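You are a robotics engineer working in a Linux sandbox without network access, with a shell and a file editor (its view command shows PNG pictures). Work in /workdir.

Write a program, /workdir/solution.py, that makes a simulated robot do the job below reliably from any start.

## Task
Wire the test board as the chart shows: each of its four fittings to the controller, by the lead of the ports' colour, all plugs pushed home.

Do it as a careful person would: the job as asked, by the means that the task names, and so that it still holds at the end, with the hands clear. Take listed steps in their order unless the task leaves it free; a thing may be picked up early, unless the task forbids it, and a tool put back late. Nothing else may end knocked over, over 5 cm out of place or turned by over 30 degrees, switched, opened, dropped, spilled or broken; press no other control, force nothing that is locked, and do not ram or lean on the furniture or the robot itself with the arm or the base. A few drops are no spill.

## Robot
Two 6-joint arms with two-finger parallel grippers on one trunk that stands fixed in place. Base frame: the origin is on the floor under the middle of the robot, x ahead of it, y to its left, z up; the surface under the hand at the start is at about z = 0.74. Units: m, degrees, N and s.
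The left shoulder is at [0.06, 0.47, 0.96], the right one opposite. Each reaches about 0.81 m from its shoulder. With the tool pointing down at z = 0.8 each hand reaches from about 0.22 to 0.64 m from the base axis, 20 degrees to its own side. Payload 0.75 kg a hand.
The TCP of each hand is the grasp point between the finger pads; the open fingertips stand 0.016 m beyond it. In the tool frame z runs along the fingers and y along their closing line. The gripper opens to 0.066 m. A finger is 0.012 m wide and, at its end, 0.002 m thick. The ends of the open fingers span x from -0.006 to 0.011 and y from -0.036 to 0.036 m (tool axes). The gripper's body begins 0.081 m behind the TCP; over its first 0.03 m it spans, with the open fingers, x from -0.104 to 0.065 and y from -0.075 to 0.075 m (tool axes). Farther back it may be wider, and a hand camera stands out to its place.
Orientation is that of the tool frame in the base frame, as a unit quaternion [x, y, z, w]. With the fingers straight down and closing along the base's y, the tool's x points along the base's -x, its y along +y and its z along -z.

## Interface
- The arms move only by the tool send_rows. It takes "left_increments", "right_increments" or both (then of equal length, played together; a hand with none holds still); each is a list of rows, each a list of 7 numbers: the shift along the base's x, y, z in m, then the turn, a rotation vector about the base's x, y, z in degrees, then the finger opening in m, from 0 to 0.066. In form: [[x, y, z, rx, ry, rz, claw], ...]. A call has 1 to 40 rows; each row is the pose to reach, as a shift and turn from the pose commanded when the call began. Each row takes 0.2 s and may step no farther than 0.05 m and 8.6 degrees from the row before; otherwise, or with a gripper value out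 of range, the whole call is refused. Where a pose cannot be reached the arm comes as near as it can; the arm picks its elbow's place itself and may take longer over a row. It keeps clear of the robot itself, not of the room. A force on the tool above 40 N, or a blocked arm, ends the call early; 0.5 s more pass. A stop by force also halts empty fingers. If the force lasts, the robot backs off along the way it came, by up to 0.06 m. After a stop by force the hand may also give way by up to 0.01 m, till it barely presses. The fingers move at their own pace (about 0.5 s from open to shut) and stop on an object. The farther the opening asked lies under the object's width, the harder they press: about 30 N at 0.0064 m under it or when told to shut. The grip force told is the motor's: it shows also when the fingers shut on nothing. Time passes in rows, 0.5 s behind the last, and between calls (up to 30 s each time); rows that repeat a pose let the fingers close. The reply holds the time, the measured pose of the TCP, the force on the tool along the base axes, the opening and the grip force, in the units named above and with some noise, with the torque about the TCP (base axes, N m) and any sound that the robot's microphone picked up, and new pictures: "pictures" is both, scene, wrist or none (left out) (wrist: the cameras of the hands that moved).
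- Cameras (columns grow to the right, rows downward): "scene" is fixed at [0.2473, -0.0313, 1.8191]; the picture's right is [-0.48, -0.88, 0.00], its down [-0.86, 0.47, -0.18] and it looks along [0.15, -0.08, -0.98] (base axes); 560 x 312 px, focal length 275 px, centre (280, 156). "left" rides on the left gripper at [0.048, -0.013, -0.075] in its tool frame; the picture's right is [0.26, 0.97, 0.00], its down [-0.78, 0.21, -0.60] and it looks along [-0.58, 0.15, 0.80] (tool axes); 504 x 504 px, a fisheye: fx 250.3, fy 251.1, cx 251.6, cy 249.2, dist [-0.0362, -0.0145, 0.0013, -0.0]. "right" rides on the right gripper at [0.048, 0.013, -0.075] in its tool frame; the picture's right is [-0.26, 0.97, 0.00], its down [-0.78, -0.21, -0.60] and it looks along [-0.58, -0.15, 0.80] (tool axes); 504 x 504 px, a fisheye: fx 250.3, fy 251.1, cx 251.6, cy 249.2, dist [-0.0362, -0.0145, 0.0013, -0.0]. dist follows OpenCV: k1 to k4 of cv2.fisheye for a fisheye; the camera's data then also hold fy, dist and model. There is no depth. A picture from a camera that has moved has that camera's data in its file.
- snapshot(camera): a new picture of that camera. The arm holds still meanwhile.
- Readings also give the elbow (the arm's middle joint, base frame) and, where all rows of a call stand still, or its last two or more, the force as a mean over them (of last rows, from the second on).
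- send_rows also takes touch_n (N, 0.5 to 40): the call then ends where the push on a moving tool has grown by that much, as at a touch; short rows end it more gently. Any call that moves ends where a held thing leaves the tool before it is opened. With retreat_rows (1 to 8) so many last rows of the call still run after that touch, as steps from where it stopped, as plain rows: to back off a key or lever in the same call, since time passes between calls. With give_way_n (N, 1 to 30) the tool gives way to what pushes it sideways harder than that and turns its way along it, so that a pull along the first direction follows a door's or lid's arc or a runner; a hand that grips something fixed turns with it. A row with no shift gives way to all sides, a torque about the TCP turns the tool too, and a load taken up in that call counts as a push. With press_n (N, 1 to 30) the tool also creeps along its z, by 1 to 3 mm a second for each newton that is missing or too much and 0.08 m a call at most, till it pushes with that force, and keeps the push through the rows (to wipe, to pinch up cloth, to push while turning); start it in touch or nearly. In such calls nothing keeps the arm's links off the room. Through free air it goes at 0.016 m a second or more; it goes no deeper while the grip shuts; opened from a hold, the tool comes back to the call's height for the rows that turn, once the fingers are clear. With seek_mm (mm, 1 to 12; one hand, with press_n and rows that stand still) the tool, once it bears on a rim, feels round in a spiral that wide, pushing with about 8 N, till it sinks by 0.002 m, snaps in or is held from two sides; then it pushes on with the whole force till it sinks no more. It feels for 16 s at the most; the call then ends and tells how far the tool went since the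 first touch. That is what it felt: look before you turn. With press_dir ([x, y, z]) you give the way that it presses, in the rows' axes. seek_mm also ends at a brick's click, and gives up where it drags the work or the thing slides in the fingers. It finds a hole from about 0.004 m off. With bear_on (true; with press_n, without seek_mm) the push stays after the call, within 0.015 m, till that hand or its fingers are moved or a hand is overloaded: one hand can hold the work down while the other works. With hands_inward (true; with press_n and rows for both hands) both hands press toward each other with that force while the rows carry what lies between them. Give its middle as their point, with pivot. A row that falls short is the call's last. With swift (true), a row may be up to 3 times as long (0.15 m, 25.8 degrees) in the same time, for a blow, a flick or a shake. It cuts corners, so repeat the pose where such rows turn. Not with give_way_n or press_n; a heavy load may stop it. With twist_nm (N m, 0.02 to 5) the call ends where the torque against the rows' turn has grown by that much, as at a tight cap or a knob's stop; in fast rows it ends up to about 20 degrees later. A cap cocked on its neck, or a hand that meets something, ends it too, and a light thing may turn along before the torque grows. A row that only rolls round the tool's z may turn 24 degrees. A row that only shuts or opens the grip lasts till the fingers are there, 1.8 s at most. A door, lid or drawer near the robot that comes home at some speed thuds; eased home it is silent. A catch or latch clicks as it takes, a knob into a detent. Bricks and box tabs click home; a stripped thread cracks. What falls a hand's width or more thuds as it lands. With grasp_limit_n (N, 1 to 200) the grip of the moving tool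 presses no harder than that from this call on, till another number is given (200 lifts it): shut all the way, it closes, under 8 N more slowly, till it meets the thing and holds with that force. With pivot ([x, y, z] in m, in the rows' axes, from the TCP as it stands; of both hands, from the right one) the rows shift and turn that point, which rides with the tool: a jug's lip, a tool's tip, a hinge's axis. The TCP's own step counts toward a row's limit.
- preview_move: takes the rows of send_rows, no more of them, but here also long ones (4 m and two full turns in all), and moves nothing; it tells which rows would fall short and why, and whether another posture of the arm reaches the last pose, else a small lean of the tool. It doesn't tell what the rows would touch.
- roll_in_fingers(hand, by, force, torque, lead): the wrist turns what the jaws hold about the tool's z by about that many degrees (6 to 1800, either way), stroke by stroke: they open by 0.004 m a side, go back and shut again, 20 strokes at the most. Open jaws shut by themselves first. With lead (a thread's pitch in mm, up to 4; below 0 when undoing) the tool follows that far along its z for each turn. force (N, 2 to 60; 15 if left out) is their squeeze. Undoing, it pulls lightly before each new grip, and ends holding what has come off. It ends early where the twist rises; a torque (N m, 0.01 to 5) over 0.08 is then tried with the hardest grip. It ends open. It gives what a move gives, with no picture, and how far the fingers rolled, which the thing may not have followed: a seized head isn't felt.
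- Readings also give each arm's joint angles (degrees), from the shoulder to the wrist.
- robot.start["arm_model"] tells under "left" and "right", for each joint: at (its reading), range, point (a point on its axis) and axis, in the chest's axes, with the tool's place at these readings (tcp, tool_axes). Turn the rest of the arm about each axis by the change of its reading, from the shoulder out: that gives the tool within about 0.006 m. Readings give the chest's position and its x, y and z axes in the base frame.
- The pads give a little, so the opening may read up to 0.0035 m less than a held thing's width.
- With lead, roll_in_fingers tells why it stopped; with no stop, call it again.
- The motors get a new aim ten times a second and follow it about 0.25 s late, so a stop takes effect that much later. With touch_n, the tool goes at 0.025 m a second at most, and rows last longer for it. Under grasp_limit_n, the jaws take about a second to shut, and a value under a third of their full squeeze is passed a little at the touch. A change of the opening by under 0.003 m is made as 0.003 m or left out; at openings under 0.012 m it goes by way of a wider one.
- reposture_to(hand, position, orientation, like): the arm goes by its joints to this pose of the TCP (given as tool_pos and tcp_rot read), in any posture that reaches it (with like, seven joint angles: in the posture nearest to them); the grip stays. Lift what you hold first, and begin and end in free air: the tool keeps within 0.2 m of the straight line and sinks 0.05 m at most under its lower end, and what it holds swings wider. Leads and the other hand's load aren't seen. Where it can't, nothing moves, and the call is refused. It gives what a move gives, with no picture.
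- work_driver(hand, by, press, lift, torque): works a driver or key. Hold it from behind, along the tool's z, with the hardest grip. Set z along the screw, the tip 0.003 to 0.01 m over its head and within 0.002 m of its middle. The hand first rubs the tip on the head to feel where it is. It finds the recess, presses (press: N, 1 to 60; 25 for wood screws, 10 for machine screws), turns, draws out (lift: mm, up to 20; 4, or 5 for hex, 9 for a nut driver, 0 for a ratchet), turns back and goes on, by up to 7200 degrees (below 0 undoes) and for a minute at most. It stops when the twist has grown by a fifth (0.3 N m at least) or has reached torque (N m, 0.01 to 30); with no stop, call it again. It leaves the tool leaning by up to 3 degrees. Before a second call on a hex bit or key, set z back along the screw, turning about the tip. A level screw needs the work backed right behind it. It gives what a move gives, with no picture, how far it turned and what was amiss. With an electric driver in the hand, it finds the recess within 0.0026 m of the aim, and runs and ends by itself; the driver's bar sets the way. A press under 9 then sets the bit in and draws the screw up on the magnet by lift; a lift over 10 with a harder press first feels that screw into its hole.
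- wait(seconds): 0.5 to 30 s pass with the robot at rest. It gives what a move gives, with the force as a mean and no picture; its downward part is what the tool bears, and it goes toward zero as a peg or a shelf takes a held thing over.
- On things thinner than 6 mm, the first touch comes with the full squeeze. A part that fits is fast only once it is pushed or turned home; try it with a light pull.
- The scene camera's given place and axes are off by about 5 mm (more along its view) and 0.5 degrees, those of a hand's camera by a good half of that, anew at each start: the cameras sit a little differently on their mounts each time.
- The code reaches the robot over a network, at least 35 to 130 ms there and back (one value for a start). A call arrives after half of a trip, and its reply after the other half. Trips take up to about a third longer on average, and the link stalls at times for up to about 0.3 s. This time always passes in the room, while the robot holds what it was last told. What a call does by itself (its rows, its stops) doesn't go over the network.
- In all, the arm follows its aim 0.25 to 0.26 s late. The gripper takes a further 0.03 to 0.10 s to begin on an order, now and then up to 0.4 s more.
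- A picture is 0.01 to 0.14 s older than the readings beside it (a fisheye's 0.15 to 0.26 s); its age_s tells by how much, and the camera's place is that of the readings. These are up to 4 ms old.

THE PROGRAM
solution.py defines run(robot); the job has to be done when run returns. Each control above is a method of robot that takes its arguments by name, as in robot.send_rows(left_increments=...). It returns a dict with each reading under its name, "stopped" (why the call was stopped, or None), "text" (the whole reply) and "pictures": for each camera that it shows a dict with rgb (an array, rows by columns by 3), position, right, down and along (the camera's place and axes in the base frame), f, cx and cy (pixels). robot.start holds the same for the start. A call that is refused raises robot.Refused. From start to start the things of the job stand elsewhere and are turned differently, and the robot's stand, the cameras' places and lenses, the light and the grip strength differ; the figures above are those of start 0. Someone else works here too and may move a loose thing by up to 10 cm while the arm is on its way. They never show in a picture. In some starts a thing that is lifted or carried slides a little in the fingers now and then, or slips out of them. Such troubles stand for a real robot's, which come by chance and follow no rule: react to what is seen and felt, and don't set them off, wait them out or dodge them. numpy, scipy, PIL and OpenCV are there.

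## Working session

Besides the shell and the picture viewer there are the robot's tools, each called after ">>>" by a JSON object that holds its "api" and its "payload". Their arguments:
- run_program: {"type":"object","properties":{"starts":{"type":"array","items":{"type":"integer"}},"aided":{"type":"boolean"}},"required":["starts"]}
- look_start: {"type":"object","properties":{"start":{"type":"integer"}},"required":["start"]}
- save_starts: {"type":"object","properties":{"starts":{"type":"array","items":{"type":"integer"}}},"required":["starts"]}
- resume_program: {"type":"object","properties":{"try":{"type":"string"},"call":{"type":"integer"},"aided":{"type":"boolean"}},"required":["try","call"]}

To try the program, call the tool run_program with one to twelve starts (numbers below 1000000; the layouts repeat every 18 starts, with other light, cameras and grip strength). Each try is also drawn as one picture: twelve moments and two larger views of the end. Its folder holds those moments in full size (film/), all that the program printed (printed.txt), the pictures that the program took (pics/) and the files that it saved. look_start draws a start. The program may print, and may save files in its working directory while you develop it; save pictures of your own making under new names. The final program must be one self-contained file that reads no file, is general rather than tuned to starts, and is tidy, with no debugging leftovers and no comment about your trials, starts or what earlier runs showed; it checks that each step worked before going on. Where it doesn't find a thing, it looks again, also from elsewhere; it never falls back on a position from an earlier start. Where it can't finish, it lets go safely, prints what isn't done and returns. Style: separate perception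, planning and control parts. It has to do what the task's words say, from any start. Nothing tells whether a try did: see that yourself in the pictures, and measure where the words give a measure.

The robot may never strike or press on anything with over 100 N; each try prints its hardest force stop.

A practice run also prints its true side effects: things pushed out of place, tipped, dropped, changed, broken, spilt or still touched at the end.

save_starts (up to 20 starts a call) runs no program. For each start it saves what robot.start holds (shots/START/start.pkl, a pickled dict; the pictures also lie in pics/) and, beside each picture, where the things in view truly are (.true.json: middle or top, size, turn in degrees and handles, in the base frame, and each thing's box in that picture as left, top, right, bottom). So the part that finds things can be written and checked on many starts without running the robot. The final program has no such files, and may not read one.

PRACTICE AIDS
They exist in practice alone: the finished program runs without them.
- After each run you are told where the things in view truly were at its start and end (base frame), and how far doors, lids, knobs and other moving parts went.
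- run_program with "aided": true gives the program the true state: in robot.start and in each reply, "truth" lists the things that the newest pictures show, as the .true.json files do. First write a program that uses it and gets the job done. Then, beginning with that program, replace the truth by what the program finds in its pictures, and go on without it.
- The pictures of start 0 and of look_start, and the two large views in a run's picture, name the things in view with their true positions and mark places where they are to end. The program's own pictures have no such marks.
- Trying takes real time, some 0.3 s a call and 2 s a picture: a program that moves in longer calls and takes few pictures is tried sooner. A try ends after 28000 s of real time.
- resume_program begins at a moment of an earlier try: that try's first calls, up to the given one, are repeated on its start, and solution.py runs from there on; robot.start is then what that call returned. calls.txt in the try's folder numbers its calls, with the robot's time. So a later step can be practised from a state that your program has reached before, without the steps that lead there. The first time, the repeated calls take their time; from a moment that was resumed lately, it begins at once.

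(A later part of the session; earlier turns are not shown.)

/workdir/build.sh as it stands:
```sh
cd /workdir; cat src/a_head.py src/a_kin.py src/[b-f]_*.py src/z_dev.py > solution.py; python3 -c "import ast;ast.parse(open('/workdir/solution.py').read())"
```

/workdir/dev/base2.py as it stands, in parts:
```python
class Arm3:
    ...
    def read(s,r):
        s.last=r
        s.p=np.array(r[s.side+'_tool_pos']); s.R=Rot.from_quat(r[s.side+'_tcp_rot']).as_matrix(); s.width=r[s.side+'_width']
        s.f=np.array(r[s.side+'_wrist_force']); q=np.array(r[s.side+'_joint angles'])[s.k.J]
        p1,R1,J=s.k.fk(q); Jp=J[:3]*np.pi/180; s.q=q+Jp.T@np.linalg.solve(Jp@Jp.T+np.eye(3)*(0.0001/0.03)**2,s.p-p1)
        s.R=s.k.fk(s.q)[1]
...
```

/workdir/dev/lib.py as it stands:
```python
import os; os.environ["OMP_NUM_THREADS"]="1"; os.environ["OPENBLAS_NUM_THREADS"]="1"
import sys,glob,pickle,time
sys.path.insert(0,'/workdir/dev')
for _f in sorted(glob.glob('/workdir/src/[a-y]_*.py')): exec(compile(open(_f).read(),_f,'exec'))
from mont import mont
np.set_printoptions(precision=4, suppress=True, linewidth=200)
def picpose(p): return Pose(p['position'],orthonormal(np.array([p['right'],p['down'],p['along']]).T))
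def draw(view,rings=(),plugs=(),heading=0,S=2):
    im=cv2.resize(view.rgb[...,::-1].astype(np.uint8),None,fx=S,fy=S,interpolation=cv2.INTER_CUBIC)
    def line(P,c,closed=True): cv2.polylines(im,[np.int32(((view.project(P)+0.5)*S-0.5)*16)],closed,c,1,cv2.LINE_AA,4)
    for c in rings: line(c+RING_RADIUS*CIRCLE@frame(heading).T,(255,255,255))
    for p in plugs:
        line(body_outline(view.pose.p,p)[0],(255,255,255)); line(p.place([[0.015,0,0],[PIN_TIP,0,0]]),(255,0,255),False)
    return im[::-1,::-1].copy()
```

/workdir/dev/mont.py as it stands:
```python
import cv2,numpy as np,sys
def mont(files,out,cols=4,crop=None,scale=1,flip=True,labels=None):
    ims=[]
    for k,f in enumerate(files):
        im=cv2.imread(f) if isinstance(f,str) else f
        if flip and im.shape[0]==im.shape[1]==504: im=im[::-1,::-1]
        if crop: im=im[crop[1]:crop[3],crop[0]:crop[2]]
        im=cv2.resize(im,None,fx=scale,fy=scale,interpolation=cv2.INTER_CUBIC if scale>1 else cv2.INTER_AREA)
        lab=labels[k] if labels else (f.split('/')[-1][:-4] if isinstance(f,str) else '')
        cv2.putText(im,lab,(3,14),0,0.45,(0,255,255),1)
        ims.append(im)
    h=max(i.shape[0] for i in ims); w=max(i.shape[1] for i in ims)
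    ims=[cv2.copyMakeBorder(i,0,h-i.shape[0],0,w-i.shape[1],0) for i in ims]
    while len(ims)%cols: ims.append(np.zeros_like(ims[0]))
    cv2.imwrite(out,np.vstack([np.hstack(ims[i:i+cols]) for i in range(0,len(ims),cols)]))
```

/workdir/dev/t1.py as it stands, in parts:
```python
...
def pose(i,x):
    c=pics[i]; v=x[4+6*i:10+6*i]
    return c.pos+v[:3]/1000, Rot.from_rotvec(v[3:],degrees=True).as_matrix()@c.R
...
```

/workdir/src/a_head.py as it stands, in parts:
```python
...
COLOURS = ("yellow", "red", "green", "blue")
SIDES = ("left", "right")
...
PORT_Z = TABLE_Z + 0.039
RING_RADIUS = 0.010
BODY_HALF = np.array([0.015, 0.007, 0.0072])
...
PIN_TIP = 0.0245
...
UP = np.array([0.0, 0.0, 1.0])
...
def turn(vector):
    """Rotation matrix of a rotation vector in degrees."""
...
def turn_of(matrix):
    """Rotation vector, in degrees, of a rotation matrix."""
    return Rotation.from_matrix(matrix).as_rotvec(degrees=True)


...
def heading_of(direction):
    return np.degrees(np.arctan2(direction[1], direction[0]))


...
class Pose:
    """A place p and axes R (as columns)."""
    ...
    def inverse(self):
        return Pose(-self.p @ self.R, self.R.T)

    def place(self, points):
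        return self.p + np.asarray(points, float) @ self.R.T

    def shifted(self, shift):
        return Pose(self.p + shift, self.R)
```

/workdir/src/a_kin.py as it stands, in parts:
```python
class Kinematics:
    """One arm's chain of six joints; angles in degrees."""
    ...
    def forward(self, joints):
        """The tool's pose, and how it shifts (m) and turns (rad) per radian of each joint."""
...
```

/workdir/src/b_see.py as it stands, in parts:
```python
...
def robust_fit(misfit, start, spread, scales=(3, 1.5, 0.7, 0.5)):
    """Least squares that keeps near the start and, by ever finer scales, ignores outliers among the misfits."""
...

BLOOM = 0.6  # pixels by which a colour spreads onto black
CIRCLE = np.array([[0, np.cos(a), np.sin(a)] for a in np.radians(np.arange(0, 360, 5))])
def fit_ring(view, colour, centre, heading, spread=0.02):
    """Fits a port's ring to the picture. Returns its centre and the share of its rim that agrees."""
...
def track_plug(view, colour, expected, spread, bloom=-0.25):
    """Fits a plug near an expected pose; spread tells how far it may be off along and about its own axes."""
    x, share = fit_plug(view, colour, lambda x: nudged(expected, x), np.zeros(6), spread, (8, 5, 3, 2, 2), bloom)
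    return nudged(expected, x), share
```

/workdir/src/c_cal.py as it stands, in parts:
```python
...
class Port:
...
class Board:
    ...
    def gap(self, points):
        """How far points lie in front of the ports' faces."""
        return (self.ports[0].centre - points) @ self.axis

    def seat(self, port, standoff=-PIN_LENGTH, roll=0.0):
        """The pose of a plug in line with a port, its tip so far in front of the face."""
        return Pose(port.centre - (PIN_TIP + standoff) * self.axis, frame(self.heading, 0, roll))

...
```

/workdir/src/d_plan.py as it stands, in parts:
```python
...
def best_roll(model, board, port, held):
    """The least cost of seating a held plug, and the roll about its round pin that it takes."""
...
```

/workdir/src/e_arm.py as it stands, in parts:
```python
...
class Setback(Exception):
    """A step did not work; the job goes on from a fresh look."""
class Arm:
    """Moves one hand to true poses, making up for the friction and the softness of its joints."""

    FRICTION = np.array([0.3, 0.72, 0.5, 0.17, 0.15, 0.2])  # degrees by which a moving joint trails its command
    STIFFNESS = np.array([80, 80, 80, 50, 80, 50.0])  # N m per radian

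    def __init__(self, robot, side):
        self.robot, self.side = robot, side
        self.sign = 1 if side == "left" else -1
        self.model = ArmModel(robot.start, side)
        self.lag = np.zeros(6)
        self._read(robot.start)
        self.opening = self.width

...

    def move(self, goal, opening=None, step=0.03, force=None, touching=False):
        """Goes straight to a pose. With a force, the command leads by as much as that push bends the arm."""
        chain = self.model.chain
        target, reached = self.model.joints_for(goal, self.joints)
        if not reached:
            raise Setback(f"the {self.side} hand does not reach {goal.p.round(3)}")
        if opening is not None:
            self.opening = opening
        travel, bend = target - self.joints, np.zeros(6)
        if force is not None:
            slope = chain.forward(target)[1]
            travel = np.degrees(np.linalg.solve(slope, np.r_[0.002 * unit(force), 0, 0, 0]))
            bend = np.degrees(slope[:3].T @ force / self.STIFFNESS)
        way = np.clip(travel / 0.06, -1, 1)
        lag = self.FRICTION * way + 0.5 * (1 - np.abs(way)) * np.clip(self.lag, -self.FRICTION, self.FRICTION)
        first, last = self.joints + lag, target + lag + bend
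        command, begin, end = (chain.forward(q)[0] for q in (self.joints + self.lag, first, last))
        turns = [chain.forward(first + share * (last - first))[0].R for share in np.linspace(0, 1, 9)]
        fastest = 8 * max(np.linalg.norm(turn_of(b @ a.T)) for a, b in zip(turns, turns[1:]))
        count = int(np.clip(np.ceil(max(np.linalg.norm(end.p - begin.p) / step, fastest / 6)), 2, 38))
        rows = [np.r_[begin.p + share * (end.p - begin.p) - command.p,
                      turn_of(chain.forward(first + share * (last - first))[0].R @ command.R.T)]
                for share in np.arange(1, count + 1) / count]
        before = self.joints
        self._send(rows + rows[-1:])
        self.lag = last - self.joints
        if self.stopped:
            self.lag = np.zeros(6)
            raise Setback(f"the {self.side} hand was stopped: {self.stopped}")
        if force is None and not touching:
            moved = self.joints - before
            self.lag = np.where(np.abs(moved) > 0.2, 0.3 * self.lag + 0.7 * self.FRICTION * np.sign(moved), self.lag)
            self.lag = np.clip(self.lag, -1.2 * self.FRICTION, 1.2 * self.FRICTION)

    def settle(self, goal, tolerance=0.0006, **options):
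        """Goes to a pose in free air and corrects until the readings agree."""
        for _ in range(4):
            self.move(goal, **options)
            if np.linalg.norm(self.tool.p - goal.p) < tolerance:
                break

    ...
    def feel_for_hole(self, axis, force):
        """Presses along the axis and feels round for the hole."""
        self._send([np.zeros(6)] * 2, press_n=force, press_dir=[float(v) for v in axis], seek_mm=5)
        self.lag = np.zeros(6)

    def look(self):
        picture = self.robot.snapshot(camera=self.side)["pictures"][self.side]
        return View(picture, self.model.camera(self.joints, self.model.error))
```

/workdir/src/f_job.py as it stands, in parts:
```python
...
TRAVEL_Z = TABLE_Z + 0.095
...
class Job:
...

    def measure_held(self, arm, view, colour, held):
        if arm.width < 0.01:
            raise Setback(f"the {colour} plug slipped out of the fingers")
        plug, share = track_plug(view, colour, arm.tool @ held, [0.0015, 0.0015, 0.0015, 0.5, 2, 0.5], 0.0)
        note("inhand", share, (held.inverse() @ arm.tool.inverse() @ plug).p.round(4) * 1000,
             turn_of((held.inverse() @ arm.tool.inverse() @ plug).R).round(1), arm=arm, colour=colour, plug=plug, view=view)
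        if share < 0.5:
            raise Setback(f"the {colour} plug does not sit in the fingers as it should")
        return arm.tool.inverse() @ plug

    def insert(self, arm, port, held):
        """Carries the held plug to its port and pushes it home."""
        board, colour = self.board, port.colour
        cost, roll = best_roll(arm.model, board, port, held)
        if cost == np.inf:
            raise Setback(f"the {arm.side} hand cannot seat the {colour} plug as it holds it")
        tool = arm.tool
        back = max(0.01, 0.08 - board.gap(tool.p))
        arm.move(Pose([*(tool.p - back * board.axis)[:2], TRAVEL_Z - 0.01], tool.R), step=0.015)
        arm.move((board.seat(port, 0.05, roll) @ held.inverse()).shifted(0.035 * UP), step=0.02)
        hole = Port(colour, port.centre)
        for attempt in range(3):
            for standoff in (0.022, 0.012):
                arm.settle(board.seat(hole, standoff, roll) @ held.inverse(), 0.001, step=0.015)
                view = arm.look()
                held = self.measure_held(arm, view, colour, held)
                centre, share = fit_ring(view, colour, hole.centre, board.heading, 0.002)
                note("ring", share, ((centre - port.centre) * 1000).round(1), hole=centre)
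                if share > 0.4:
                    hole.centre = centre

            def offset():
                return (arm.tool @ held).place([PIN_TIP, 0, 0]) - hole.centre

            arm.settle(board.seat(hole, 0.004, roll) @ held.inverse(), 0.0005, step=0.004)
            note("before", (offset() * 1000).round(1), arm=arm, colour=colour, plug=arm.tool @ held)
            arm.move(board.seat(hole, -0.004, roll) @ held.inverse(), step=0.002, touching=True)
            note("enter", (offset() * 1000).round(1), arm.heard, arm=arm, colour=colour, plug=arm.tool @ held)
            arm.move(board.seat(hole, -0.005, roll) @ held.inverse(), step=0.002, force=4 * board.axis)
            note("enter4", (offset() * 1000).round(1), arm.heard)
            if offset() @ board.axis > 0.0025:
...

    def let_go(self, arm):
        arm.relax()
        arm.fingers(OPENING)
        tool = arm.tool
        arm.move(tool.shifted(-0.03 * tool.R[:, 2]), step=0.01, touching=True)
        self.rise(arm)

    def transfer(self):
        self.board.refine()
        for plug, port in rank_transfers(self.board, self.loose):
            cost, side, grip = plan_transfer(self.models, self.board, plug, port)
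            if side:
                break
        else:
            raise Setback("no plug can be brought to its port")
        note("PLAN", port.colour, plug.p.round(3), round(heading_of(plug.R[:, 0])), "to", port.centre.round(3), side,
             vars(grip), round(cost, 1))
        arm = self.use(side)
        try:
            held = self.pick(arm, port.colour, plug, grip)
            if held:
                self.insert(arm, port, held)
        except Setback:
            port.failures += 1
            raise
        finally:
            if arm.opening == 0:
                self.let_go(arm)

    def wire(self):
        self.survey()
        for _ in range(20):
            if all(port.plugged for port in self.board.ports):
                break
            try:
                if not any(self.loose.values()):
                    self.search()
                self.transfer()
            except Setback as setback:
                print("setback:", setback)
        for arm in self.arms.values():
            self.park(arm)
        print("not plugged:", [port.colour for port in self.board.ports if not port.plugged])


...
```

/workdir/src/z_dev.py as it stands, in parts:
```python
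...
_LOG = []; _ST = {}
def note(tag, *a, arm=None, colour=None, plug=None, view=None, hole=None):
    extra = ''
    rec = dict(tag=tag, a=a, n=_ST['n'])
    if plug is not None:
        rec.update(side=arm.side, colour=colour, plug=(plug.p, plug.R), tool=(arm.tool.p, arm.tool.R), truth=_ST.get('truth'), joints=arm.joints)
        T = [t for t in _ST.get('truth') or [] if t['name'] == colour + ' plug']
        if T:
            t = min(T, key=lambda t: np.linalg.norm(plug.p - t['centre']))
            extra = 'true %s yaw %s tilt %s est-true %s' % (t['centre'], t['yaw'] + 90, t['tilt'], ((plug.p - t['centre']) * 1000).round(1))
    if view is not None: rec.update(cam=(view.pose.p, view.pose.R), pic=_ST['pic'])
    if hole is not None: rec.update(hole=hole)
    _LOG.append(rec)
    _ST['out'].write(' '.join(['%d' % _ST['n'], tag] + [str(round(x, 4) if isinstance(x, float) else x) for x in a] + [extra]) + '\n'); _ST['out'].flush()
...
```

View /workdir/tmp/m.png

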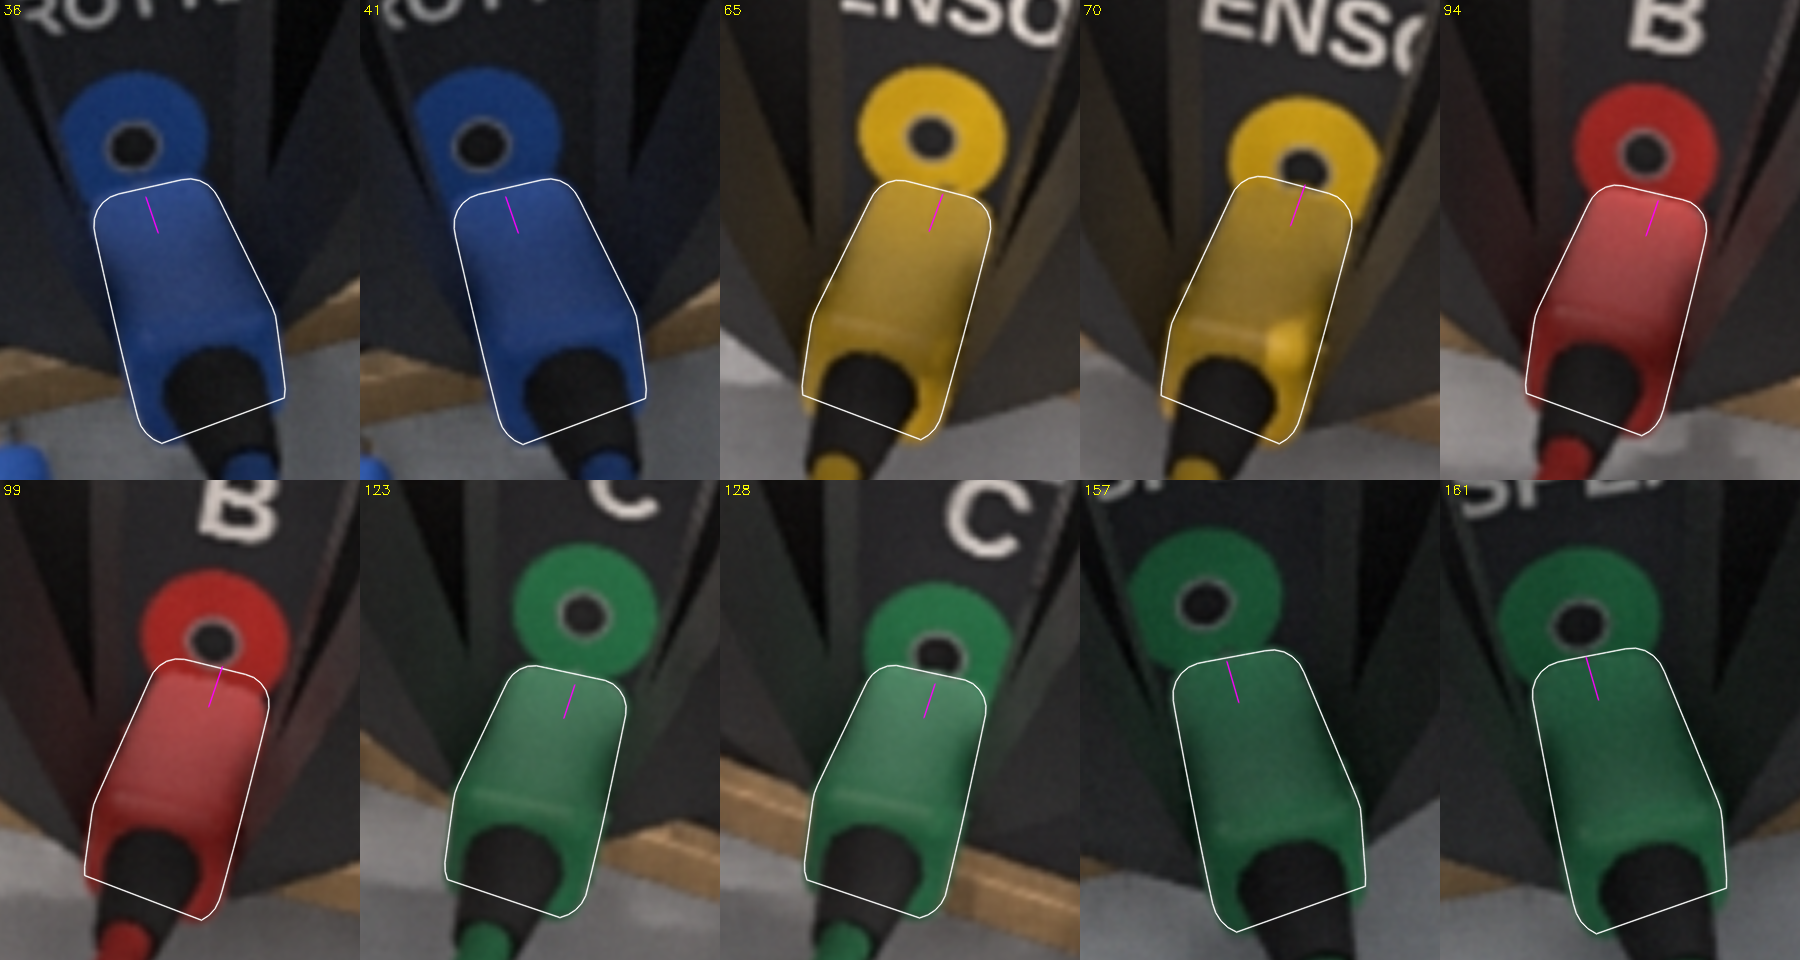

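```bash
cd /workdir; python3 - <<'E'
import re
s=open('src/e_arm.py').read()
s=s.replace('''    STIFFNESS = np.array([80, 80, 80, 50, 80, 50.0])  # N m per radian
''','')
s=s.replace("step=0.03, force=None, touching=False","step=0.03, touching=False").replace('"""Goes straight to a pose. With a force, the command leads by as much as that push bends the arm."""','"""Goes straight to a pose; touching tells that the hand may meet something on the way."""')
a=s.index("        travel, bend"); b=s.index("        lag = self.FRICTION * way")
s=s[:a]+"        way = np.clip((target - self.joints) / 0.06, -1, 1)\n"+s[b:]
s=s.replace("target + lag + bend","target + lag").replace("if force is None and not touching","if not touching").replace("making up for the friction and the softness of its joints","making up for the friction of its joints")
open('src/e_arm.py','w').write(s)

s=open('src/f_job.py').read()
a=s.index("    def measure_held"); b=s.index("    def let_go")
s=s[:a]+'''    def measure_held(self, arm, view, colour, held):
        if arm.width < 0.01:
            raise Setback(f"the {colour} plug slipped out of the fingers")
        plug, share = track_plug(view, colour, arm.tool @ held, [0.0015, 0.0015, 0.0015, 0.05, 0.05, 0.05], 0.0)
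        note("inhand", share, (held.inverse() @ arm.tool.inverse() @ plug).p.round(4) * 1000,
             turn_of((held.inverse() @ arm.tool.inverse() @ plug).R).round(1), arm=arm, colour=colour, plug=plug, view=view, prior=arm.tool @ held)
        if share < 0.5:
            raise Setback(f"the {colour} plug does not sit in the fingers as it should")
        return arm.tool.inverse() @ plug

    def insert(self, arm, port, held):
        """Carries the held plug to its port and pushes it home."""
        board, colour = self.board, port.colour
        cost, roll = best_roll(arm.model, board, port, held)
        if cost == np.inf:
            raise Setback(f"the {arm.side} hand cannot seat the {colour} plug as it holds it")
        tool = arm.tool
        back = max(0.01, 0.08 - board.gap(tool.p))
        arm.move(Pose([*(tool.p - back * board.axis)[:2], TRAVEL_Z - 0.01], tool.R), step=0.015)
        arm.move((board.seat(port, 0.05, roll) @ held.inverse()).shifted(0.035 * UP), step=0.02)
        hole = Port(colour, port.centre)
        for attempt in range(3):
            arm.settle(board.seat(hole, 0.032, roll) @ held.inverse(), 0.002, step=0.008, touching=attempt > 0)
            view = arm.look()
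            held = self.measure_held(arm, view, colour, held)
            centre, share = fit_ring(view, colour, port.centre, board.heading, [0.0004, 0.003, 0.003])
            note("ring", share, ((centre - port.centre) * 1000).round(1), hole=port.centre)
            if share > 0.4:
                hole.centre = centre

            def offset():
                return (arm.tool @ held).place([PIN_TIP, 0, 0]) - hole.centre

            arm.settle(board.seat(hole, 0.005, roll) @ held.inverse(), 0.0006, step=0.008)
            note("before", (offset() * 1000).round(1), arm=arm, colour=colour, plug=arm.tool @ held)
            arm.move(board.seat(hole, -0.002, roll) @ held.inverse(), step=0.002, touching=True)
            note("enter", (offset() * 1000).round(1), arm.heard, arm=arm, colour=colour, plug=arm.tool @ held)
            arm.feel_for_hole(board.axis, 18)
            note("push", (offset() * 1000).round(1), arm.heard, arm.stopped, arm=arm, colour=colour, plug=arm.tool @ held)
            if "snap" in arm.heard:
                port.plugged, port.roll = True, roll
                return
        raise Setback(f"the {colour} plug does not go in")

'''+s[b:]
s=s.replace('''            raise Setback("no plug can be brought to its port")''','''            note("STUCK", [(c, p.p, heading_of(p.R[:, 0])) for c in COLOURS for p in self.loose[c]])
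            return False''').replace('''                self.transfer()
''','''                if self.transfer() is False:
                    break
''')
open('src/f_job.py','w').write(s)
s=open('src/a_head.py').read().replace("RING_RADIUS = 0.010","RING_RADIUS = 0.01035"); open('src/a_head.py','w').write(s)
s=open('src/b_see.py').read().replace("BLOOM = 0.6","BLOOM = 0.3"); open('src/b_see.py','w').write(s)
s=open('src/z_dev.py').read().replace("hole=None):","hole=None, prior=None):").replace("    if hole is","    if prior is not None: rec.update(prior=(prior.p, prior.R))\n    if hole is"); open('src/z_dev.py','w').write(s)
E
sh build.sh
cat > dev/s.py <<'E'
import sys,glob,pickle,re,numpy as np
for d in sorted(glob.glob(f'/workdir/runs/{sys.argv[1]}_*')):
    LOG,C=pickle.load(open(d+'/log.pkl','rb')); out=[]
    for e in LOG:
        if e['tag']=='push':
            b=[x for x in LOG if x['tag']=='before' and x['n']<e['n']][-1]
            dt=C[e['n']-1][2]['time_s']-C[e['n']-2][2]['time_s']
            out.append('%s%s%.0f'%(e['colour'][0],'+' if 'snap' in e['a'][1] else 'X',dt))
    print(d.split('/')[-1],len(C),' '.join(out),'|',[ (e['n'],e['tag']) for e in LOG if e['tag'].isupper() and e['tag']!='PLAN'])
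    print('   ',re.sub(r'\n',' / ',open(d+'/printed.txt').read())[:600])
E
```

```text
(no output)
```

>>> {"api": "run_program", "payload": {"starts": [1,4,7,8], "aided": true}}

```text
start 1: the program ran to its end; ended at 530 s after 294 calls; force stops 4, the hardest at 40 N; side effects: none; picture: runs/012_start1/film.png
truly, at the start (base frame, m): red lead middle [0.36, 0.094, 0.743]; red plug middle [0.472, 0.132, 0.747], turned -86.0 degrees; red plug middle [0.476, 0.072, 0.747], turned -86.0 degrees; yellow lead middle [0.352, 0.202, 0.743]; yellow plug middle [0.442, 0.279, 0.747], turned -64.0 degrees; yellow plug middle [0.468, 0.225, 0.747], turned -64.0 degrees; blue lead middle [0.387, -0.114, 0.743]; blue plug middle [0.496, -0.16, 0.747], turned -98.0 degrees; blue plug middle [0.505, -0.101, 0.747], turned -98.0 degrees; green lead middle [0.297, -0.018, 0.743]; green plug middle [0.416, -0.019, 0.747], turned -76.0 degrees; green plug middle [0.402, 0.039, 0.747], turned -76.0 degrees; wiring chart middle [0.766, -0.047, 0.873], turned -88.0 degrees
truly, at the end (base frame, m): red lead middle [0.441, 0.222, 0.765]; red plug middle [0.529, 0.36, 0.779], turned -90.0 degrees; red plug middle [0.529, 0.085, 0.778], turned -91.0 degrees; yellow lead middle [0.418, 0.198, 0.758]; yellow plug middle [0.529, 0.25, 0.779], turned -90.0 degrees; yellow plug middle [0.529, 0.135, 0.778], turned -90.0 degrees; blue lead middle [0.42, -0.074, 0.757]; blue plug middle [0.529, -0.13, 0.779], turned -90.0 degrees; blue plug middle [0.528, -0.015, 0.778], turned -91.0 degrees; green lead middle [0.442, -0.102, 0.765]; green plug middle [0.529, -0.239, 0.779], turned -91.0 degrees; green plug middle [0.529, 0.035, 0.779], turned -90.0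 degrees; brown box lid flap middle [0.425, 0.633, 0.741], turned to 0.0 degrees (shut 90.0, open 0.0); brown box right lid wing middle [0.314, 0.731, 0.741], turned to 0.0 degrees (shut 90.0, open 0.0); brown box lid middle [0.425, 0.734, 0.741], turned to 0.0 degrees (shut 90.0, open 0.0)
truly, parts that move: brown box lid flap turns from 90 (shut) to 0 (open) degrees: 0 at the start, 0 to 0 on the way, 0 at the end; brown box right lid wing turns from 90 (shut) to 0 (open) degrees: 0 at the start, 0 to 0 on the way, 0 at the end; brown box lid turns from 90 (shut) to 0 (open) degrees: 0 at the start, 0 to 0 on the way, 0 at the end; brown box left lid wing turns from 90 (shut) to 0 (open) degrees: 0 at the start, 0 to 0 on the way, 0 at the end
setback: the left hand was stopped: stopped in row 3 (left hand): the force on the tool passed its limit at 40 N (the readings are from after the stop); the commanded pose is now the measured one
setback: the green plug does not go in
not plugged: []

start 4: the program ran to its end; ended at 425 s after 227 calls; force stops 1, the hardest at 40 N; side effects: none; picture: runs/012_start4/film.png
truly, at the start (base frame, m): red lead middle [0.344, 0.084, 0.743]; red plug middle [0.433, 0.161, 0.747], turned -64.0 degrees; red plug middle [0.46, 0.107, 0.747], turned -64.0 degrees; yellow lead middle [0.283, 0.256, 0.743]; yellow plug middle [0.401, 0.273, 0.747], turned -96.0 degrees; yellow plug middle [0.394, 0.213, 0.747], turned -96.0 degrees; blue lead middle [0.319, -0.255, 0.743]; blue plug middle [0.431, -0.215, 0.747], turned -56.0 degrees; blue plug middle [0.397, -0.165, 0.747], turned -56.0 degrees; green lead middle [0.343, -0.062, 0.743]; green plug middle [0.454, -0.021, 0.747], turned -55.0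 degrees; green plug middle [0.419, 0.028, 0.747], turned -55.0 degrees
truly, at the end (base frame, m): red lead middle [0.392, 0.173, 0.762]; red plug middle [0.479, 0.31, 0.78], turned -90.0 degrees; red plug middle [0.479, 0.035, 0.778], turned -91.0 degrees; yellow lead middle [0.352, 0.191, 0.746]; yellow plug middle [0.47, 0.226, 0.762], turned -80.0 degrees; yellow plug middle [0.448, 0.217, 0.747], turned -52.0 degrees; blue lead middle [0.368, -0.123, 0.759]; blue plug middle [0.479, -0.18, 0.779], turned -90.0 degrees; blue plug middle [0.479, -0.065, 0.778], turned -89.0 degrees; green lead middle [0.309, -0.046, 0.812]; green plug middle [0.248, -0.121, 0.747], turned -154.0 degrees; green plug middle [0.476, -0.016, 0.78], turned -88.0 degrees; brown box lid flap middle [0.375, 0.583, 0.741], turned to 0.0 degrees (shut 90.0, open 0.0); brown box right lid wing middle [0.264, 0.681, 0.741], turned to 0.0 degrees (shut 90.0, open 0.0); brown box lid middle [0.375, 0.684, 0.741], turned to 0.0 degrees (shut 90.0, open 0.0); brown box right back ear middle [0.254, 0.791, 0.741], turned to 0.0 degrees (shut 90.0, open 0.0)
truly, parts that move: brown box lid flap turns from 90 (shut) to 0 (open) degrees: 0 at the start, 0 to 0 on the way, 0 at the end; brown box lid turns from 90 (shut) to 0 (open) degrees: 0 at the start, 0 to 0 on the way, 0 at the end; brown box right lid wing turns from 90 (shut) to 0 (open) degrees: 0 at the start, 0 to 0 on the way, 0 at the end; brown box left lid wing turns from 90 (shut) to 0 (open) degrees: 0 at the start, 0 to 0 on the way, 0 at the end; brown box right back ear turns from 90 (shut) to 0 (open) degrees: 0 at the start, 0 to 0 on the way, 0 at the end
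setback: the blue plug is no longer where it was
setback: the yellow plug is no longer where it was
not plugged: ['yellow']

start 7: the program crashed; ended at 102 s after 59 calls; force stops 0; side effects: none; picture: runs/012_start7/film.png
truly, at the start (base frame, m): red lead middle [0.289, 0.185, 0.743]; red plug middle [0.406, 0.204, 0.747], turned -95.0 degrees; red plug middle [0.4, 0.144, 0.747], turned -95.0 degrees; yellow lead middle [0.32, 0.422, 0.743]; yellow plug middle [0.438, 0.41, 0.747], turned -111.0 degrees; yellow plug middle [0.417, 0.354, 0.747], turned -111.0 degrees; blue lead middle [0.302, -0.129, 0.743]; blue plug middle [0.399, -0.198, 0.747], turned -111.0 degrees; blue plug middle [0.421, -0.142, 0.747], turned -111.0 degrees; green lead middle [0.302, 0.028, 0.743]; green plug middle [0.409, -0.023, 0.747], turned -101.0 degrees; green plug middle [0.421, 0.036, 0.747], turned -101.0 degrees; wiring chart middle [0.72, 0.17, 0.873], turned -94.0 degrees
truly, at the end (base frame, m): red lead middle [0.339, 0.14, 0.752]; red plug middle [0.409, 0.205, 0.747], turned -87.0 degrees; red plug middle [0.479, 0.135, 0.779], turned -90.0 degrees; yellow lead middle [0.321, 0.423, 0.743]; yellow plug middle [0.442, 0.416, 0.747], turned -107.0 degrees; yellow plug middle [0.417, 0.354, 0.747], turned -111.0 degrees; blue lead middle [0.302, -0.129, 0.743]; blue plug middle [0.399, -0.198, 0.747], turned -111.0 degrees; blue plug middle [0.421, -0.142, 0.747], turned -111.0 degrees; green lead middle [0.302, 0.028, 0.743]; green plug middle [0.409, -0.023, 0.747], turned -101.0 degrees; green plug middle [0.421, 0.036, 0.747], turned -101.0 degrees; wiring chart middle [0.72, 0.17, 0.873], turned -94.0 degrees
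truly, parts that move: brown box lid flap turns from 90 (shut) to 0 (open) degrees: 0 at the start, 0 to 0 on the way, 0 at the end; brown box right lid wing turns from 90 (shut) to 0 (open) degrees: 0 at the start, 0 to 0 on the way, 0 at the end; brown box lid turns from 90 (shut) to 0 (open) degrees: 0 at the start, 0 to 0 on the way, 0 at the end
setback: the left hand does not reach [0.416 0.301 0.828]
setback: the left hand does not reach [0.28 0.42 0.97]
setback: the left hand does not reach [0.28 0.42 0.97]
setback: the left hand does not reach [0.28 0.42 0.97]
setback: the left hand does not reach [0.28 0.42 0.97]
setback: the left hand does not reach [0.28 0.42 0.97]
setback: the left hand does not reach [0.28 0.42 0.97]
setback: the left hand does not reach [0.28 0.42 0.97]
setback: the left hand does not reach [0.28 0.42 0.97]
setback: the left hand does not reach [0.28 0.42 0.97]
setback: the left hand does not reach [0.28 0.42 0.97]
setback: the left hand does not reach [0.28 0.42 0.97]
setback: the left hand does not reach [0.28 0.42 0.97]
setback: the left hand does not reach [0.28 0.42 0.97]
setback: the left hand does not reach [0.28 0.42 0.97]
setback: the left hand does not reach [0.28 0.42 0.97]
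setback: the left hand does not reach [0.28 0.42 0.97]
setback: the left hand does not reach [0.28 0.42 0.97]
setback: the left hand does not reach [0.28 0.42 0.97]
Traceback (most recent call last):
  File "solution.py", line 995, in run
    try: _run(_Spy(robot))
         ~~~~^^^^^^^^^^^^^
  File "solution.py", line 961, in run
    Job(robot).wire()
    ~~~~~~~~~~~~~~~^^
  File "solution.py", line 956, in wire
    self.park(arm)
    ~~~~~~~~~^^^^^
  File "solution.py", line 774, in park
    arm.move(self.station(arm, *PARKED))
    ~~~~~~~~^^^^^^^^^^^^^^^^^^^^^^^^^^^^
  File "solution.py", line 685, in move
    raise Setback(f"the {self.side} hand does not reach {goal.p.round(3)}")
<run_path>.Setback: the left hand does not reach [0.28 0.42 0.97]

start 8: the program crashed; ended at 178 s after 99 calls; force stops 0; side effects: none; picture: runs/012_start8/film.png
truly, at the start (base frame, m): red lead middle [0.292, -0.03, 0.744]; red plug middle [0.366, 0.063, 0.747], turned -55.0 degrees; red plug middle [0.402, 0.014, 0.747], turned -54.0 degrees; yellow lead middle [0.342, 0.233, 0.743]; yellow plug middle [0.413, 0.329, 0.747], turned -51.0 degrees; yellow plug middle [0.45, 0.282, 0.747], turned -51.0 degrees; blue lead middle [0.296, -0.182, 0.743]; blue plug middle [0.412, -0.208, 0.747], turned -88.0 degrees; blue plug middle [0.41, -0.148, 0.747], turned -88.0 degrees; green lead middle [0.275, -0.058, 0.746]; green plug middle [0.381, -0.105, 0.747], turned -98.0 degrees; green plug middle [0.395, -0.049, 0.747], turned -95.0 degrees
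truly, at the end (base frame, m): red lead middle [0.343, 0.03, 0.75]; red plug middle [0.402, 0.121, 0.747], turned -61.0 degrees; red plug middle [0.479, 0.035, 0.779], turned -90.0 degrees; yellow lead middle [0.365, 0.202, 0.752]; yellow plug middle [0.479, 0.2, 0.779], turned -90.0 degrees; yellow plug middle [0.445, 0.277, 0.747], turned -42.0 degrees; blue lead middle [0.296, -0.182, 0.743]; blue plug middle [0.412, -0.208, 0.747], turned -88.0 degrees; blue plug middle [0.41, -0.148, 0.747], turned -88.0 degrees; green lead middle [0.338, 0.009, 0.752]; green plug middle [0.386, -0.102, 0.747], turned -131.0 degrees; green plug middle [0.467, -0.017, 0.75], turned -112.0 degrees; wiring chart middle [0.74, -0.113, 0.873], turned -92.0 degrees
truly, parts that move: brown box lid flap turns from 90 (shut) to 0 (open) degrees: 0 at the start, 0 to 0 on the way, 0 at the end; brown box lid turns from 90 (shut) to 0 (open) degrees: 0 at the start, 0 to 0 on the way, 0 at the end; brown box right lid wing turns from 90 (shut) to 0 (open) degrees: 0 at the start, 0 to 0 on the way, 0 at the end; brown box left lid wing turns from 90 (shut) to 0 (open) degrees: 0 at the start, 0 to 0 on the way, 0 at the end
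setback: the green plug does not sit in the fingers as it should
Traceback (most recent call last):
  File "solution.py", line 995, in run
    try: _run(_Spy(robot))
         ~~~~^^^^^^^^^^^^^
  File "solution.py", line 961, in run
    Job(robot).wire()
    ~~~~~~~~~~~~~~~^^
  File "solution.py", line 951, in wire
    if self.transfer() is False:
       ~~~~~~~~~~~~~^^
  File "solution.py", line 931, in transfer
    arm = self.use(side)
  File "solution.py", line 781, in use
    self.park(arm)
    ~~~~~~~~~^^^^^
  File "solution.py", line 774, in park
    arm.move(self.station(arm, *PARKED))
    ~~~~~~~~^^^^^^^^^^^^^^^^^^^^^^^^^^^^
  File "solution.py", line 699, in move
    self._send(rows + rows[-1:])
    ~~~~~~~~~~^^^^^^^^^^^^^^^^^^
  File "solution.py", line 678, in _send
    self._read(self.robot.send_rows(**{f"{self.side}_increments": rows}, **options))
               ~~~~~~~~~~~~~~~~~~~~^^^^^^^^^^^^^^^^^^^^^^^^^^^^^^^^^^^^^^^^^^^^^^^^
  File "solution.py", line 985, in call
    r = getattr(s.r, name)(**kw); _ST['n'] += 1
Refused: row 1 steps farther than a row can; nothing moved
```

```bash
cd /workdir; python3 dev/s.py 012 | cut -c1-200 | grep -v '^    '; tail -8 runs/012_start7/notes.txt | cut -c1-170; echo; tail -9 runs/012_start8/notes.txt | cut -c1-170; cat > dev/c.py <<'E'
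import sys,pickle,numpy as np
np.set_printoptions(precision=3,suppress=True,linewidth=200)
LOG,C=pickle.load(open(f'/workdir/runs/{sys.argv[1]}/log.pkl','rb'))
for n in range(int(sys.argv[2]),min(int(sys.argv[3]),len(C))+1):
    nm,kw,r=C[n-1]
    if nm=='snapshot': print(n,'snap'); continue
    s='left' if 'left_increments' in kw else 'right'; rows=kw[s+'_increments']
    print(n,s[0],len(rows),'SEEK' if 'seek_mm' in kw else (np.array(rows[-1][:3])*1000).round(0),np.round(rows[-1][3:6]),'->',r[s+'_tool_pos'],np.round(r[s+'_joint angles'])[[0,1,3,4,5,6]],'f',np.round(r[s+'_wrist_force']),r[s+'_width'],r['time_s'],r.get('heard') or '',(r['stopped'] or '')[:40])
E
python3 dev/c.py 012_start7 48 59; python3 dev/c.py 012_start8 86 99
```

```text
012_start1 294 bX9 b+9 y+9 r+8 r+7 y+8 gX17 b+4 g+3 gX4 gX7 gX14 g+6 | []
012_start4 227 g+4 g+4 b+6 rX17 rX18 r+12 y+11 rX3 r+13 b+13 | [(78, 'HEARD'), (198, 'HEARD'), (226, 'STUCK'), (227, 'HEARD')]
012_start7 59 r+11 | [(36, 'HEARD')]
012_start8 98 y+4 r+5 gX17 | []
59 PLAN blue [ 0.412 -0.197  0.747] -20 to [ 0.505 -0.077  0.779] right {'pitch': 25, 'roll': 0, 'swing': 0} 0.0 
59 PLAN blue [ 0.412 -0.197  0.747] -20 to [ 0.505 -0.077  0.779] right {'pitch': 25, 'roll': 0, 'swing': 0} 0.0 
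59 PLAN blue [ 0.412 -0.197  0.747] -20 to [ 0.505 -0.077  0.779] right {'pitch': 25, 'roll': 0, 'swing': 0} 0.0 
59 PLAN blue [ 0.412 -0.197  0.747] -20 to [ 0.505 -0.077  0.779] right {'pitch': 25, 'roll': 0, 'swing': 0} 0.0 
59 PLAN blue [ 0.412 -0.197  0.747] -20 to [ 0.505 -0.077  0.779] right {'pitch': 25, 'roll': 0, 'swing': 0} 0.0 
59 PLAN blue [ 0.412 -0.197  0.747] -20 to [ 0.505 -0.077  0.779] right {'pitch': 25, 'roll': 0, 'swing': 0} 0.0 
59 PLAN blue [ 0.412 -0.197  0.747] -20 to [ 0.505 -0.077  0.779] right {'pitch': 25, 'roll': 0, 'swing': 0} 0.0 
59 PLAN blue [ 0.412 -0.197  0.747] -20 to [ 0.505 -0.077  0.779] right {'pitch': 25, 'roll': 0, 'swing': 0} 0.0 

78 pick 0.0 0.8125 true [0.422, -0.049, 0.749] yaw -46.0 tilt 81 est-true [0.4 5.1 1.1]
79 held [ 2.9  0.8 12.4] [-0.3 11.1  1. ] 0.0127 
84 inhand 0.5714 [-0.9  0.8  0.7] [ 0.  -0.1  0.1] true [0.436, -0.015, 0.779] yaw 0.0 tilt 93 est-true [-0.2  5.2  0.3]
84 ring 0.375 [0.3 0.6 0.1] 
88 before [-4.2 -0.   1.6] true [0.466, -0.016, 0.779] yaw 0.0 tilt 93 est-true [-0.6  5.6  1.5]
89 enter [ 0.7 -1.1  0.3]  true [0.47, -0.017, 0.778] yaw 0.0 tilt 93 est-true [0.2 5.7 1.3]
90 push [ 5.7  0.2 -3.6]  None true [0.475, -0.015, 0.777] yaw -2.0 tilt 96 est-true [ 0.3  6.2 -0. ]
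95 inhand 0.3175 [3.3 0.9 0.8] [-0. -0.  0.] true [0.471, -0.001, 0.792] yaw 2.0 tilt 74 est-true [2.7 6.5 2.9]
98 PLAN blue [ 0.414 -0.202  0.747] 3 to [ 0.495 -0.175  0.779] right {'pitch': 20, 'roll': 0, 'swing': 0} 0.7 
48 l 6 [ 17.  -0. -34.] [-0.  0. -0.] -> [0.4333, 0.1341, 0.789] [  50.   35.   98.  144.  -35. -102.] f [-5.  5.  3.] 0.0129 79.2  
49 snap
50 l 5 [24.  0.  0.] [ 0.  0. -0.] -> [0.4576, 0.1335, 0.7882] [  47.   37.   93.  147.  -36. -107.] f [-6.  5.  2.] 0.0129 80.9  
51 l 3 [-1. -0. 10.] [-1. -1. -0.] -> [0.4584, 0.1336, 0.7889] [  47.   37.   93.  147.  -36. -107.] f [ 6. -6. -5.] 0.0129 82.1  
52 l 3 [-1. -1.  0.] [-0.  0.  0.] -> [0.4579, 0.1339, 0.7893] [  47.   37.   93.  147.  -36. -107.] f [ 6. -5. -4.] 0.0129 83.3  
53 l 3 [ 3. -4.  2.] [-0. -0. -0.] -> [0.4595, 0.1324, 0.7916] [  47.   37.   93.  147.  -36. -107.] f [-1.  1. -2.] 0.0129 84.4  
54 l 5 [  6.   5. -11.] [1. 1. 0.] -> [0.4642, 0.1336, 0.7898] [  47.   38.   92.  148.  -37. -108.] f [-7.  6.  4.] 0.0129 86.0  
55 l 2 SEEK [0. 0. 0.] -> [0.4737, 0.1336, 0.7906] [  45.   40.   86.  154.  -42. -117.] f [0. 0. 3.] 0.0129 96.8 snap stopped in row 2 (left hand): it sank an
56 l 4 [0. 0. 0.] [-0.  0. -0.] -> [0.4736, 0.1336, 0.7906] [  45.   40.   86.  154.  -42. -117.] f [-0. -1.  2.] 0.0129 98.1  
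57 l 4 [0. 0. 0.] [0. 0. 0.] -> [0.4736, 0.1335, 0.7906] [  45.   40.   86.  154.  -42. -117.] f [ 1. -1.  1.] 0.0297 99.7  
58 l 4 [-15.  -2.  31.] [-0.  0. -0.] -> [0.4618, 0.1331, 0.8151] [  46.   36.   88.  155.  -45. -118.] f [ 6. -7. -4.] 0.0297 101.0  
59 l 3 [-8. -0. 16.] [0. 0. 0.] -> [0.4538, 0.1329, 0.831] [  47.   34.   88.  156.  -47. -118.] f [ 7. -5. -3.] 0.0297 102.2  
86 l 3 [ 1.  3. 11.] [-0. -1.  0.] -> [0.4597, -0.0057, 0.7825] [ 59.  53.  68. -46.  41.  96.] f [  5. -10.  -5.] 0.0127 143.5  
87 l 3 [-1. -2.  1.] [-0. -0. -0.] -> [0.4599, -0.0044, 0.782] [ 59.  53.  69. -48.  41.  97.] f [ 5. -9. -5.] 0.0127 144.7  
88 l 3 [ 2. -5.  7.] [-1. -0.  0.] -> [0.461, -0.0059, 0.7862] [ 59.  53.  68. -47.  41.  97.] f [-2.  2. -4.] 0.0127 145.9  
89 l 5 [  6.   4. -17.] [ 1.  1. -0.] -> [0.4659, -0.0069, 0.7851] [ 58.  53.  67. -46.  41.  96.] f [-8. 11.  3.] 0.0127 147.5  
90 l 2 SEEK [0. 0. 0.] -> [0.4717, -0.0055, 0.7839] [ 57.  54.  65. -38.  41.  85.] f [-25.  17.  -3.] 0.0129 164.7  
91 l 6 [-41.  -1.   5.] [-1. -4.  3.] -> [0.4655, 0.0071, 0.7998] [ 58.  49.  73. -52.  40. 103.] f [  3. -12.  -6.] 0.0131 166.5  
92 l 6 [ -3.   4. -15.] [ 1.  1. -0.] -> [0.4655, 0.0095, 0.7991] [ 58.  49.  73. -52.  40. 103.] f [ 0. -5. -1.] 0.0129 168.3  
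93 l 6 [0. 0. 0.] [ 0. -0.  0.] -> [0.4654, 0.0104, 0.7983] [ 58.  49.  74. -53.  40. 103.] f [ 0. -7.  0.] 0.0127 170.1  
94 l 6 [ 3. -5.  6.] [-1. -0.  0.] -> [0.4657, 0.0096, 0.7991] [ 58.  50.  73. -52.  40. 103.] f [-8.  5.  1.] 0.0127 171.9  
95 snap
96 l 4 [35. 17. 20.] [-1. -3.  2.] -> [0.4667, 0.009, 0.8] [ 58.  50.  73. -52.  40. 102.] f [-24.  14.   0.] 0.0127 173.6  
97 l 4 [0. 0. 0.] [0. 0. 0.] -> [0.4822, 0.0126, 0.8083] [ 57.  49.  72. -53.  40. 102.] f [-15.   5.  -1.] 0.0293 175.2  
98 l 4 [-8.  5. 35.] [-1. -2.  0.] -> [0.5105, 0.0399, 0.8504] [ 54.  44.  74. -56.  40. 103.] f [ 7. -8. -3.] 0.0298 176.6  
```

```bash
cd /workdir; python3 dev/c.py 012_start7 1 47 | grep ' l ' | cut -c1-130 | awk 'NR<22'; cat > dev/v2.py <<'E'
from lib import *
J6=[0,1,3,4,5,6]
for run,st in(('011_start1',1),('012_start4',4),('012_start8',8)):
  LOG,C=pickle.load(open(f'runs/{run}/log.pkl','rb')); S=pickle.load(open(f'shots/{st}/start.pkl','rb'))
  for side in SIDES:
    k=Kinematics(S,side); cmd=None; rec=[]; seg=0
    for nm,kw,r in C:
        if side+'_increments' not in kw: continue
        q=np.array(r[side+'_joint angles'])[J6]; tool=Pose(r[side+'_tool_pos'],Rotation.from_quat(r[side+'_tcp_rot']).as_matrix()); row=np.array(kw[side+'_increments'][-1])
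        if r['stopped']: cmd=tool; seg+=1
        elif 'seek_mm' in kw: cmd=None
        elif cmd is not None: cmd=Pose(cmd.p+row[:3],turn(row[3:6])@cmd.R)
        if cmd is None or r['stopped']: continue
        qc=k.inverse(cmd,q)[0]; qr=k.inverse(tool,q)[0]; Jm=k.forward(q)[1]
        rec.append(np.r_[qc-qr,-Jm.T@np.r_[r[side+'_wrist_force'],r[side+'_moment']]])
    rec=np.array(rec)
    if len(rec)<10: continue
    o=[]
    for j in range(6):
        A=np.c_[rec[:,6+j],np.ones(len(rec))]; x=robust_fit(lambda x:(A@x-rec[:,j])/.2,np.array([.7,0]),3); e=A@x-rec[:,j]; o.append('K%.0f b%.2f e%.2f'%(57.3/x[0],x[1],np.median(np.abs(e))))
    print(run,side,len(rec),' | '.join(o),'| tau',np.median(np.abs(rec[:,6:]),0).round(2))
E
python3 dev/v2.py
```

```text
2 l 8 [  12.   82. -177.] [ -1. -16.  -0.] -> [0.3569, 0.361, 0.9262] [ 24. -10. 130.  -8.  46.  28.] f [ 1. -2.  3.] 0.066 5.8  
4 l 6 [  24. -126.  -58.] [ 1. -2. 20.] -> [0.3787, 0.2428, 0.864] [ 44.  13. 114. -23.  48.  78.] f [-4.  4.  1.] 0.066 7.9  
6 l 9 [-20. -93.  75.] [ -2.   3. -40.] -> [0.3613, 0.1499, 0.9302] [ 50.  12. 101.  -8.  55.  33.] f [-2.  2. -4.] 0.066 10.5  
8 l 8 [ 18. -89. -72.] [  1. -11.  35.] -> [0.3794, 0.0605, 0.8629] [ 61.  36.  79. -28.  63.  88.] f [-4.  9.  1.] 0.066 13.0  
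10 l 6 [-31. -91.  34.] [ -1.   1. -25.] -> [0.3489, -0.0302, 0.8951] [ 67.  40.  64. -23.  64.  65.] f [-4. 10. -1.] 0.066 15.1  
12 l 17 [-69. 454.  78.] [ 1. 14. 11.] -> [0.2794, 0.4166, 0.982] [ 15. -31. 134.  -2.  66.  16.] f [ 4. -4.  1.] 0.066 19.4  
24 l 21 [ 136.   -1. -153.] [-12. -27. -16.] -> [0.4108, 0.4188, 0.8268] [  -3.    9.  144.  109.   21. -122.] f [-4.  1.  3.] 0.0
26 l 4 [ 24.  -7. -41.] [ 1. -3. -2.] -> [0.4348, 0.4126, 0.7854] [  -1.   21.  140.  130.   26. -145.] f [-4.  1.  4.] 0.03 50.1 
27 l 3 [-9.  4. -3.] [-0.  1.  1.] -> [0.4306, 0.4128, 0.7843] [  -2.   21.  141.  130.   27. -146.] f [ 2. -2.  0.] 0.03 51.3  
28 l 3 [9. 2. 9.] [ 0. -2.  0.] -> [0.4327, 0.4137, 0.7866] [  -2.   20.  140.  129.   26. -144.] f [-1. -1. -5.] 0.03 52.5  
29 l 3 [-13.  -2. -15.] [ 0.  2. -0.] -> [0.4272, 0.4152, 0.7806] [  -2.   21.  141.  130.   26. -146.] f [ 1. -0.  2.] 0.03 53.6 
31 l 5 [  8.  -2. -19.] [-0. -2. -0.] -> [0.4297, 0.4149, 0.7605] [  -2.   26.  140.  136.   29. -152.] f [-10.   2.  13.] 0.0297 
33 l 4 [0. 0. 0.] [0. 0. 0.] -> [0.4321, 0.4143, 0.7602] [  -2.   26.  140.  137.   30. -154.] f [-2.  0.  6.] 0.0129 57.1  
34 l 6 [-15.   4.  71.] [ 0. -1.  0.] -> [0.418, 0.4169, 0.8268] [  -3.   10.  144.  116.   23. -131.] f [ 5.  0. -5.] 0.0129 58.9
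35 l 4 [ 2. -1. -1.] [-0.  0. -0.] -> [0.4176, 0.417, 0.8267] [  -3.   10.  144.  115.   22. -131.] f [-2.  0. -0.] 0.0129 60.3  
36 l 4 [0. 0. 0.] [0. 0. 0.] -> [0.4186, 0.4168, 0.8277] [  -3.   10.  144.  116.   23. -131.] f [-2.  1.  2.] 0.03 61.9 thud 
37 l 4 [-19.  11.  25.] [ 0. -0.  0.] -> [0.4016, 0.4243, 0.8506] [  -5.    2.  146.  103.   22. -120.] f [ 5. -1. -4.] 0.03 63.2 
38 l 11 [ -18. -287.  -22.] [10. 15. 15.] -> [0.398, 0.3481, 0.8434] [  20.    4.  145.  176.    7. -170.] f [-4.  3.  2.] 0.03 65
40 l 12 [  -0. -204.  -61.] [ 6. 13. 11.] -> [0.3989, 0.1452, 0.7811] [  52.   32.  106.  141.  -30. -101.] f [-4.  6.  2.] 0.03 6
41 l 3 [ 6. -2. 13.] [-2. -0.  0.] -> [0.4002, 0.1438, 0.7826] [  51.   31.  106.  143.  -30. -102.] f [-1. -1. -4.] 0.03 70.8  
43 l 6 [-16.   6. -40.] [ 2.  1. -1.] -> [0.3947, 0.1467, 0.7588] [ 52.  34. 108. 138. -27. -97.] f [-0.  1.  8.] 0.0297 72.7  
011_start1 left 164 K-286425 b0.04 e0.19 | K264 b0.09 e0.39 | K259 b0.25 e0.38 | K-183 b0.26 e0.45 | K1624 b-0.11 e0.35 | K20 b-0.06 e0.34 | tau [0.47 0.53 2.04 0.16 1.21 0.05]
011_start1 right 121 K843 b0.02 e0.24 | K-10811 b0.18 e0.46 | K333 b0.52 e0.50 | K-72 b0.20 e0.50 | K10762 b-0.22 e0.43 | K34 b0.02 e0.30 | tau [0.5  0.61 2.24 0.18 1.31 0.04]
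012_start4 left 67 K1890 b-0.05 e0.26 | K150 b-0.27 e0.63 | K189 b0.03 e0.28 | K358 b0.18 e0.43 | K-7079 b0.18 e0.37 | K17 b-0.24 e0.48 | tau [0.42 0.72 1.45 0.24 0.89 0.06]
012_start4 right 62 K-19736 b0.01 e0.35 | K193 b-0.02 e0.50 | K255 b0.05 e0.20 | K-45 b0.28 e0.56 | K971 b0.04 e0.22 | K14 b-0.21 e0.52 | tau [0.32 0.53 2.05 0.2  1.16 0.03]
012_start8 left 36 K-32600 b-0.02 e0.25 | K183 b-0.09 e0.51 | K307 b-0.00 e0.29 | K-67 b0.38 e0.46 | K1137 b0.21 e0.21 | K19 b-0.36 e0.28 | tau [0.45 0.83 1.99 0.14 1.5  0.07]
```

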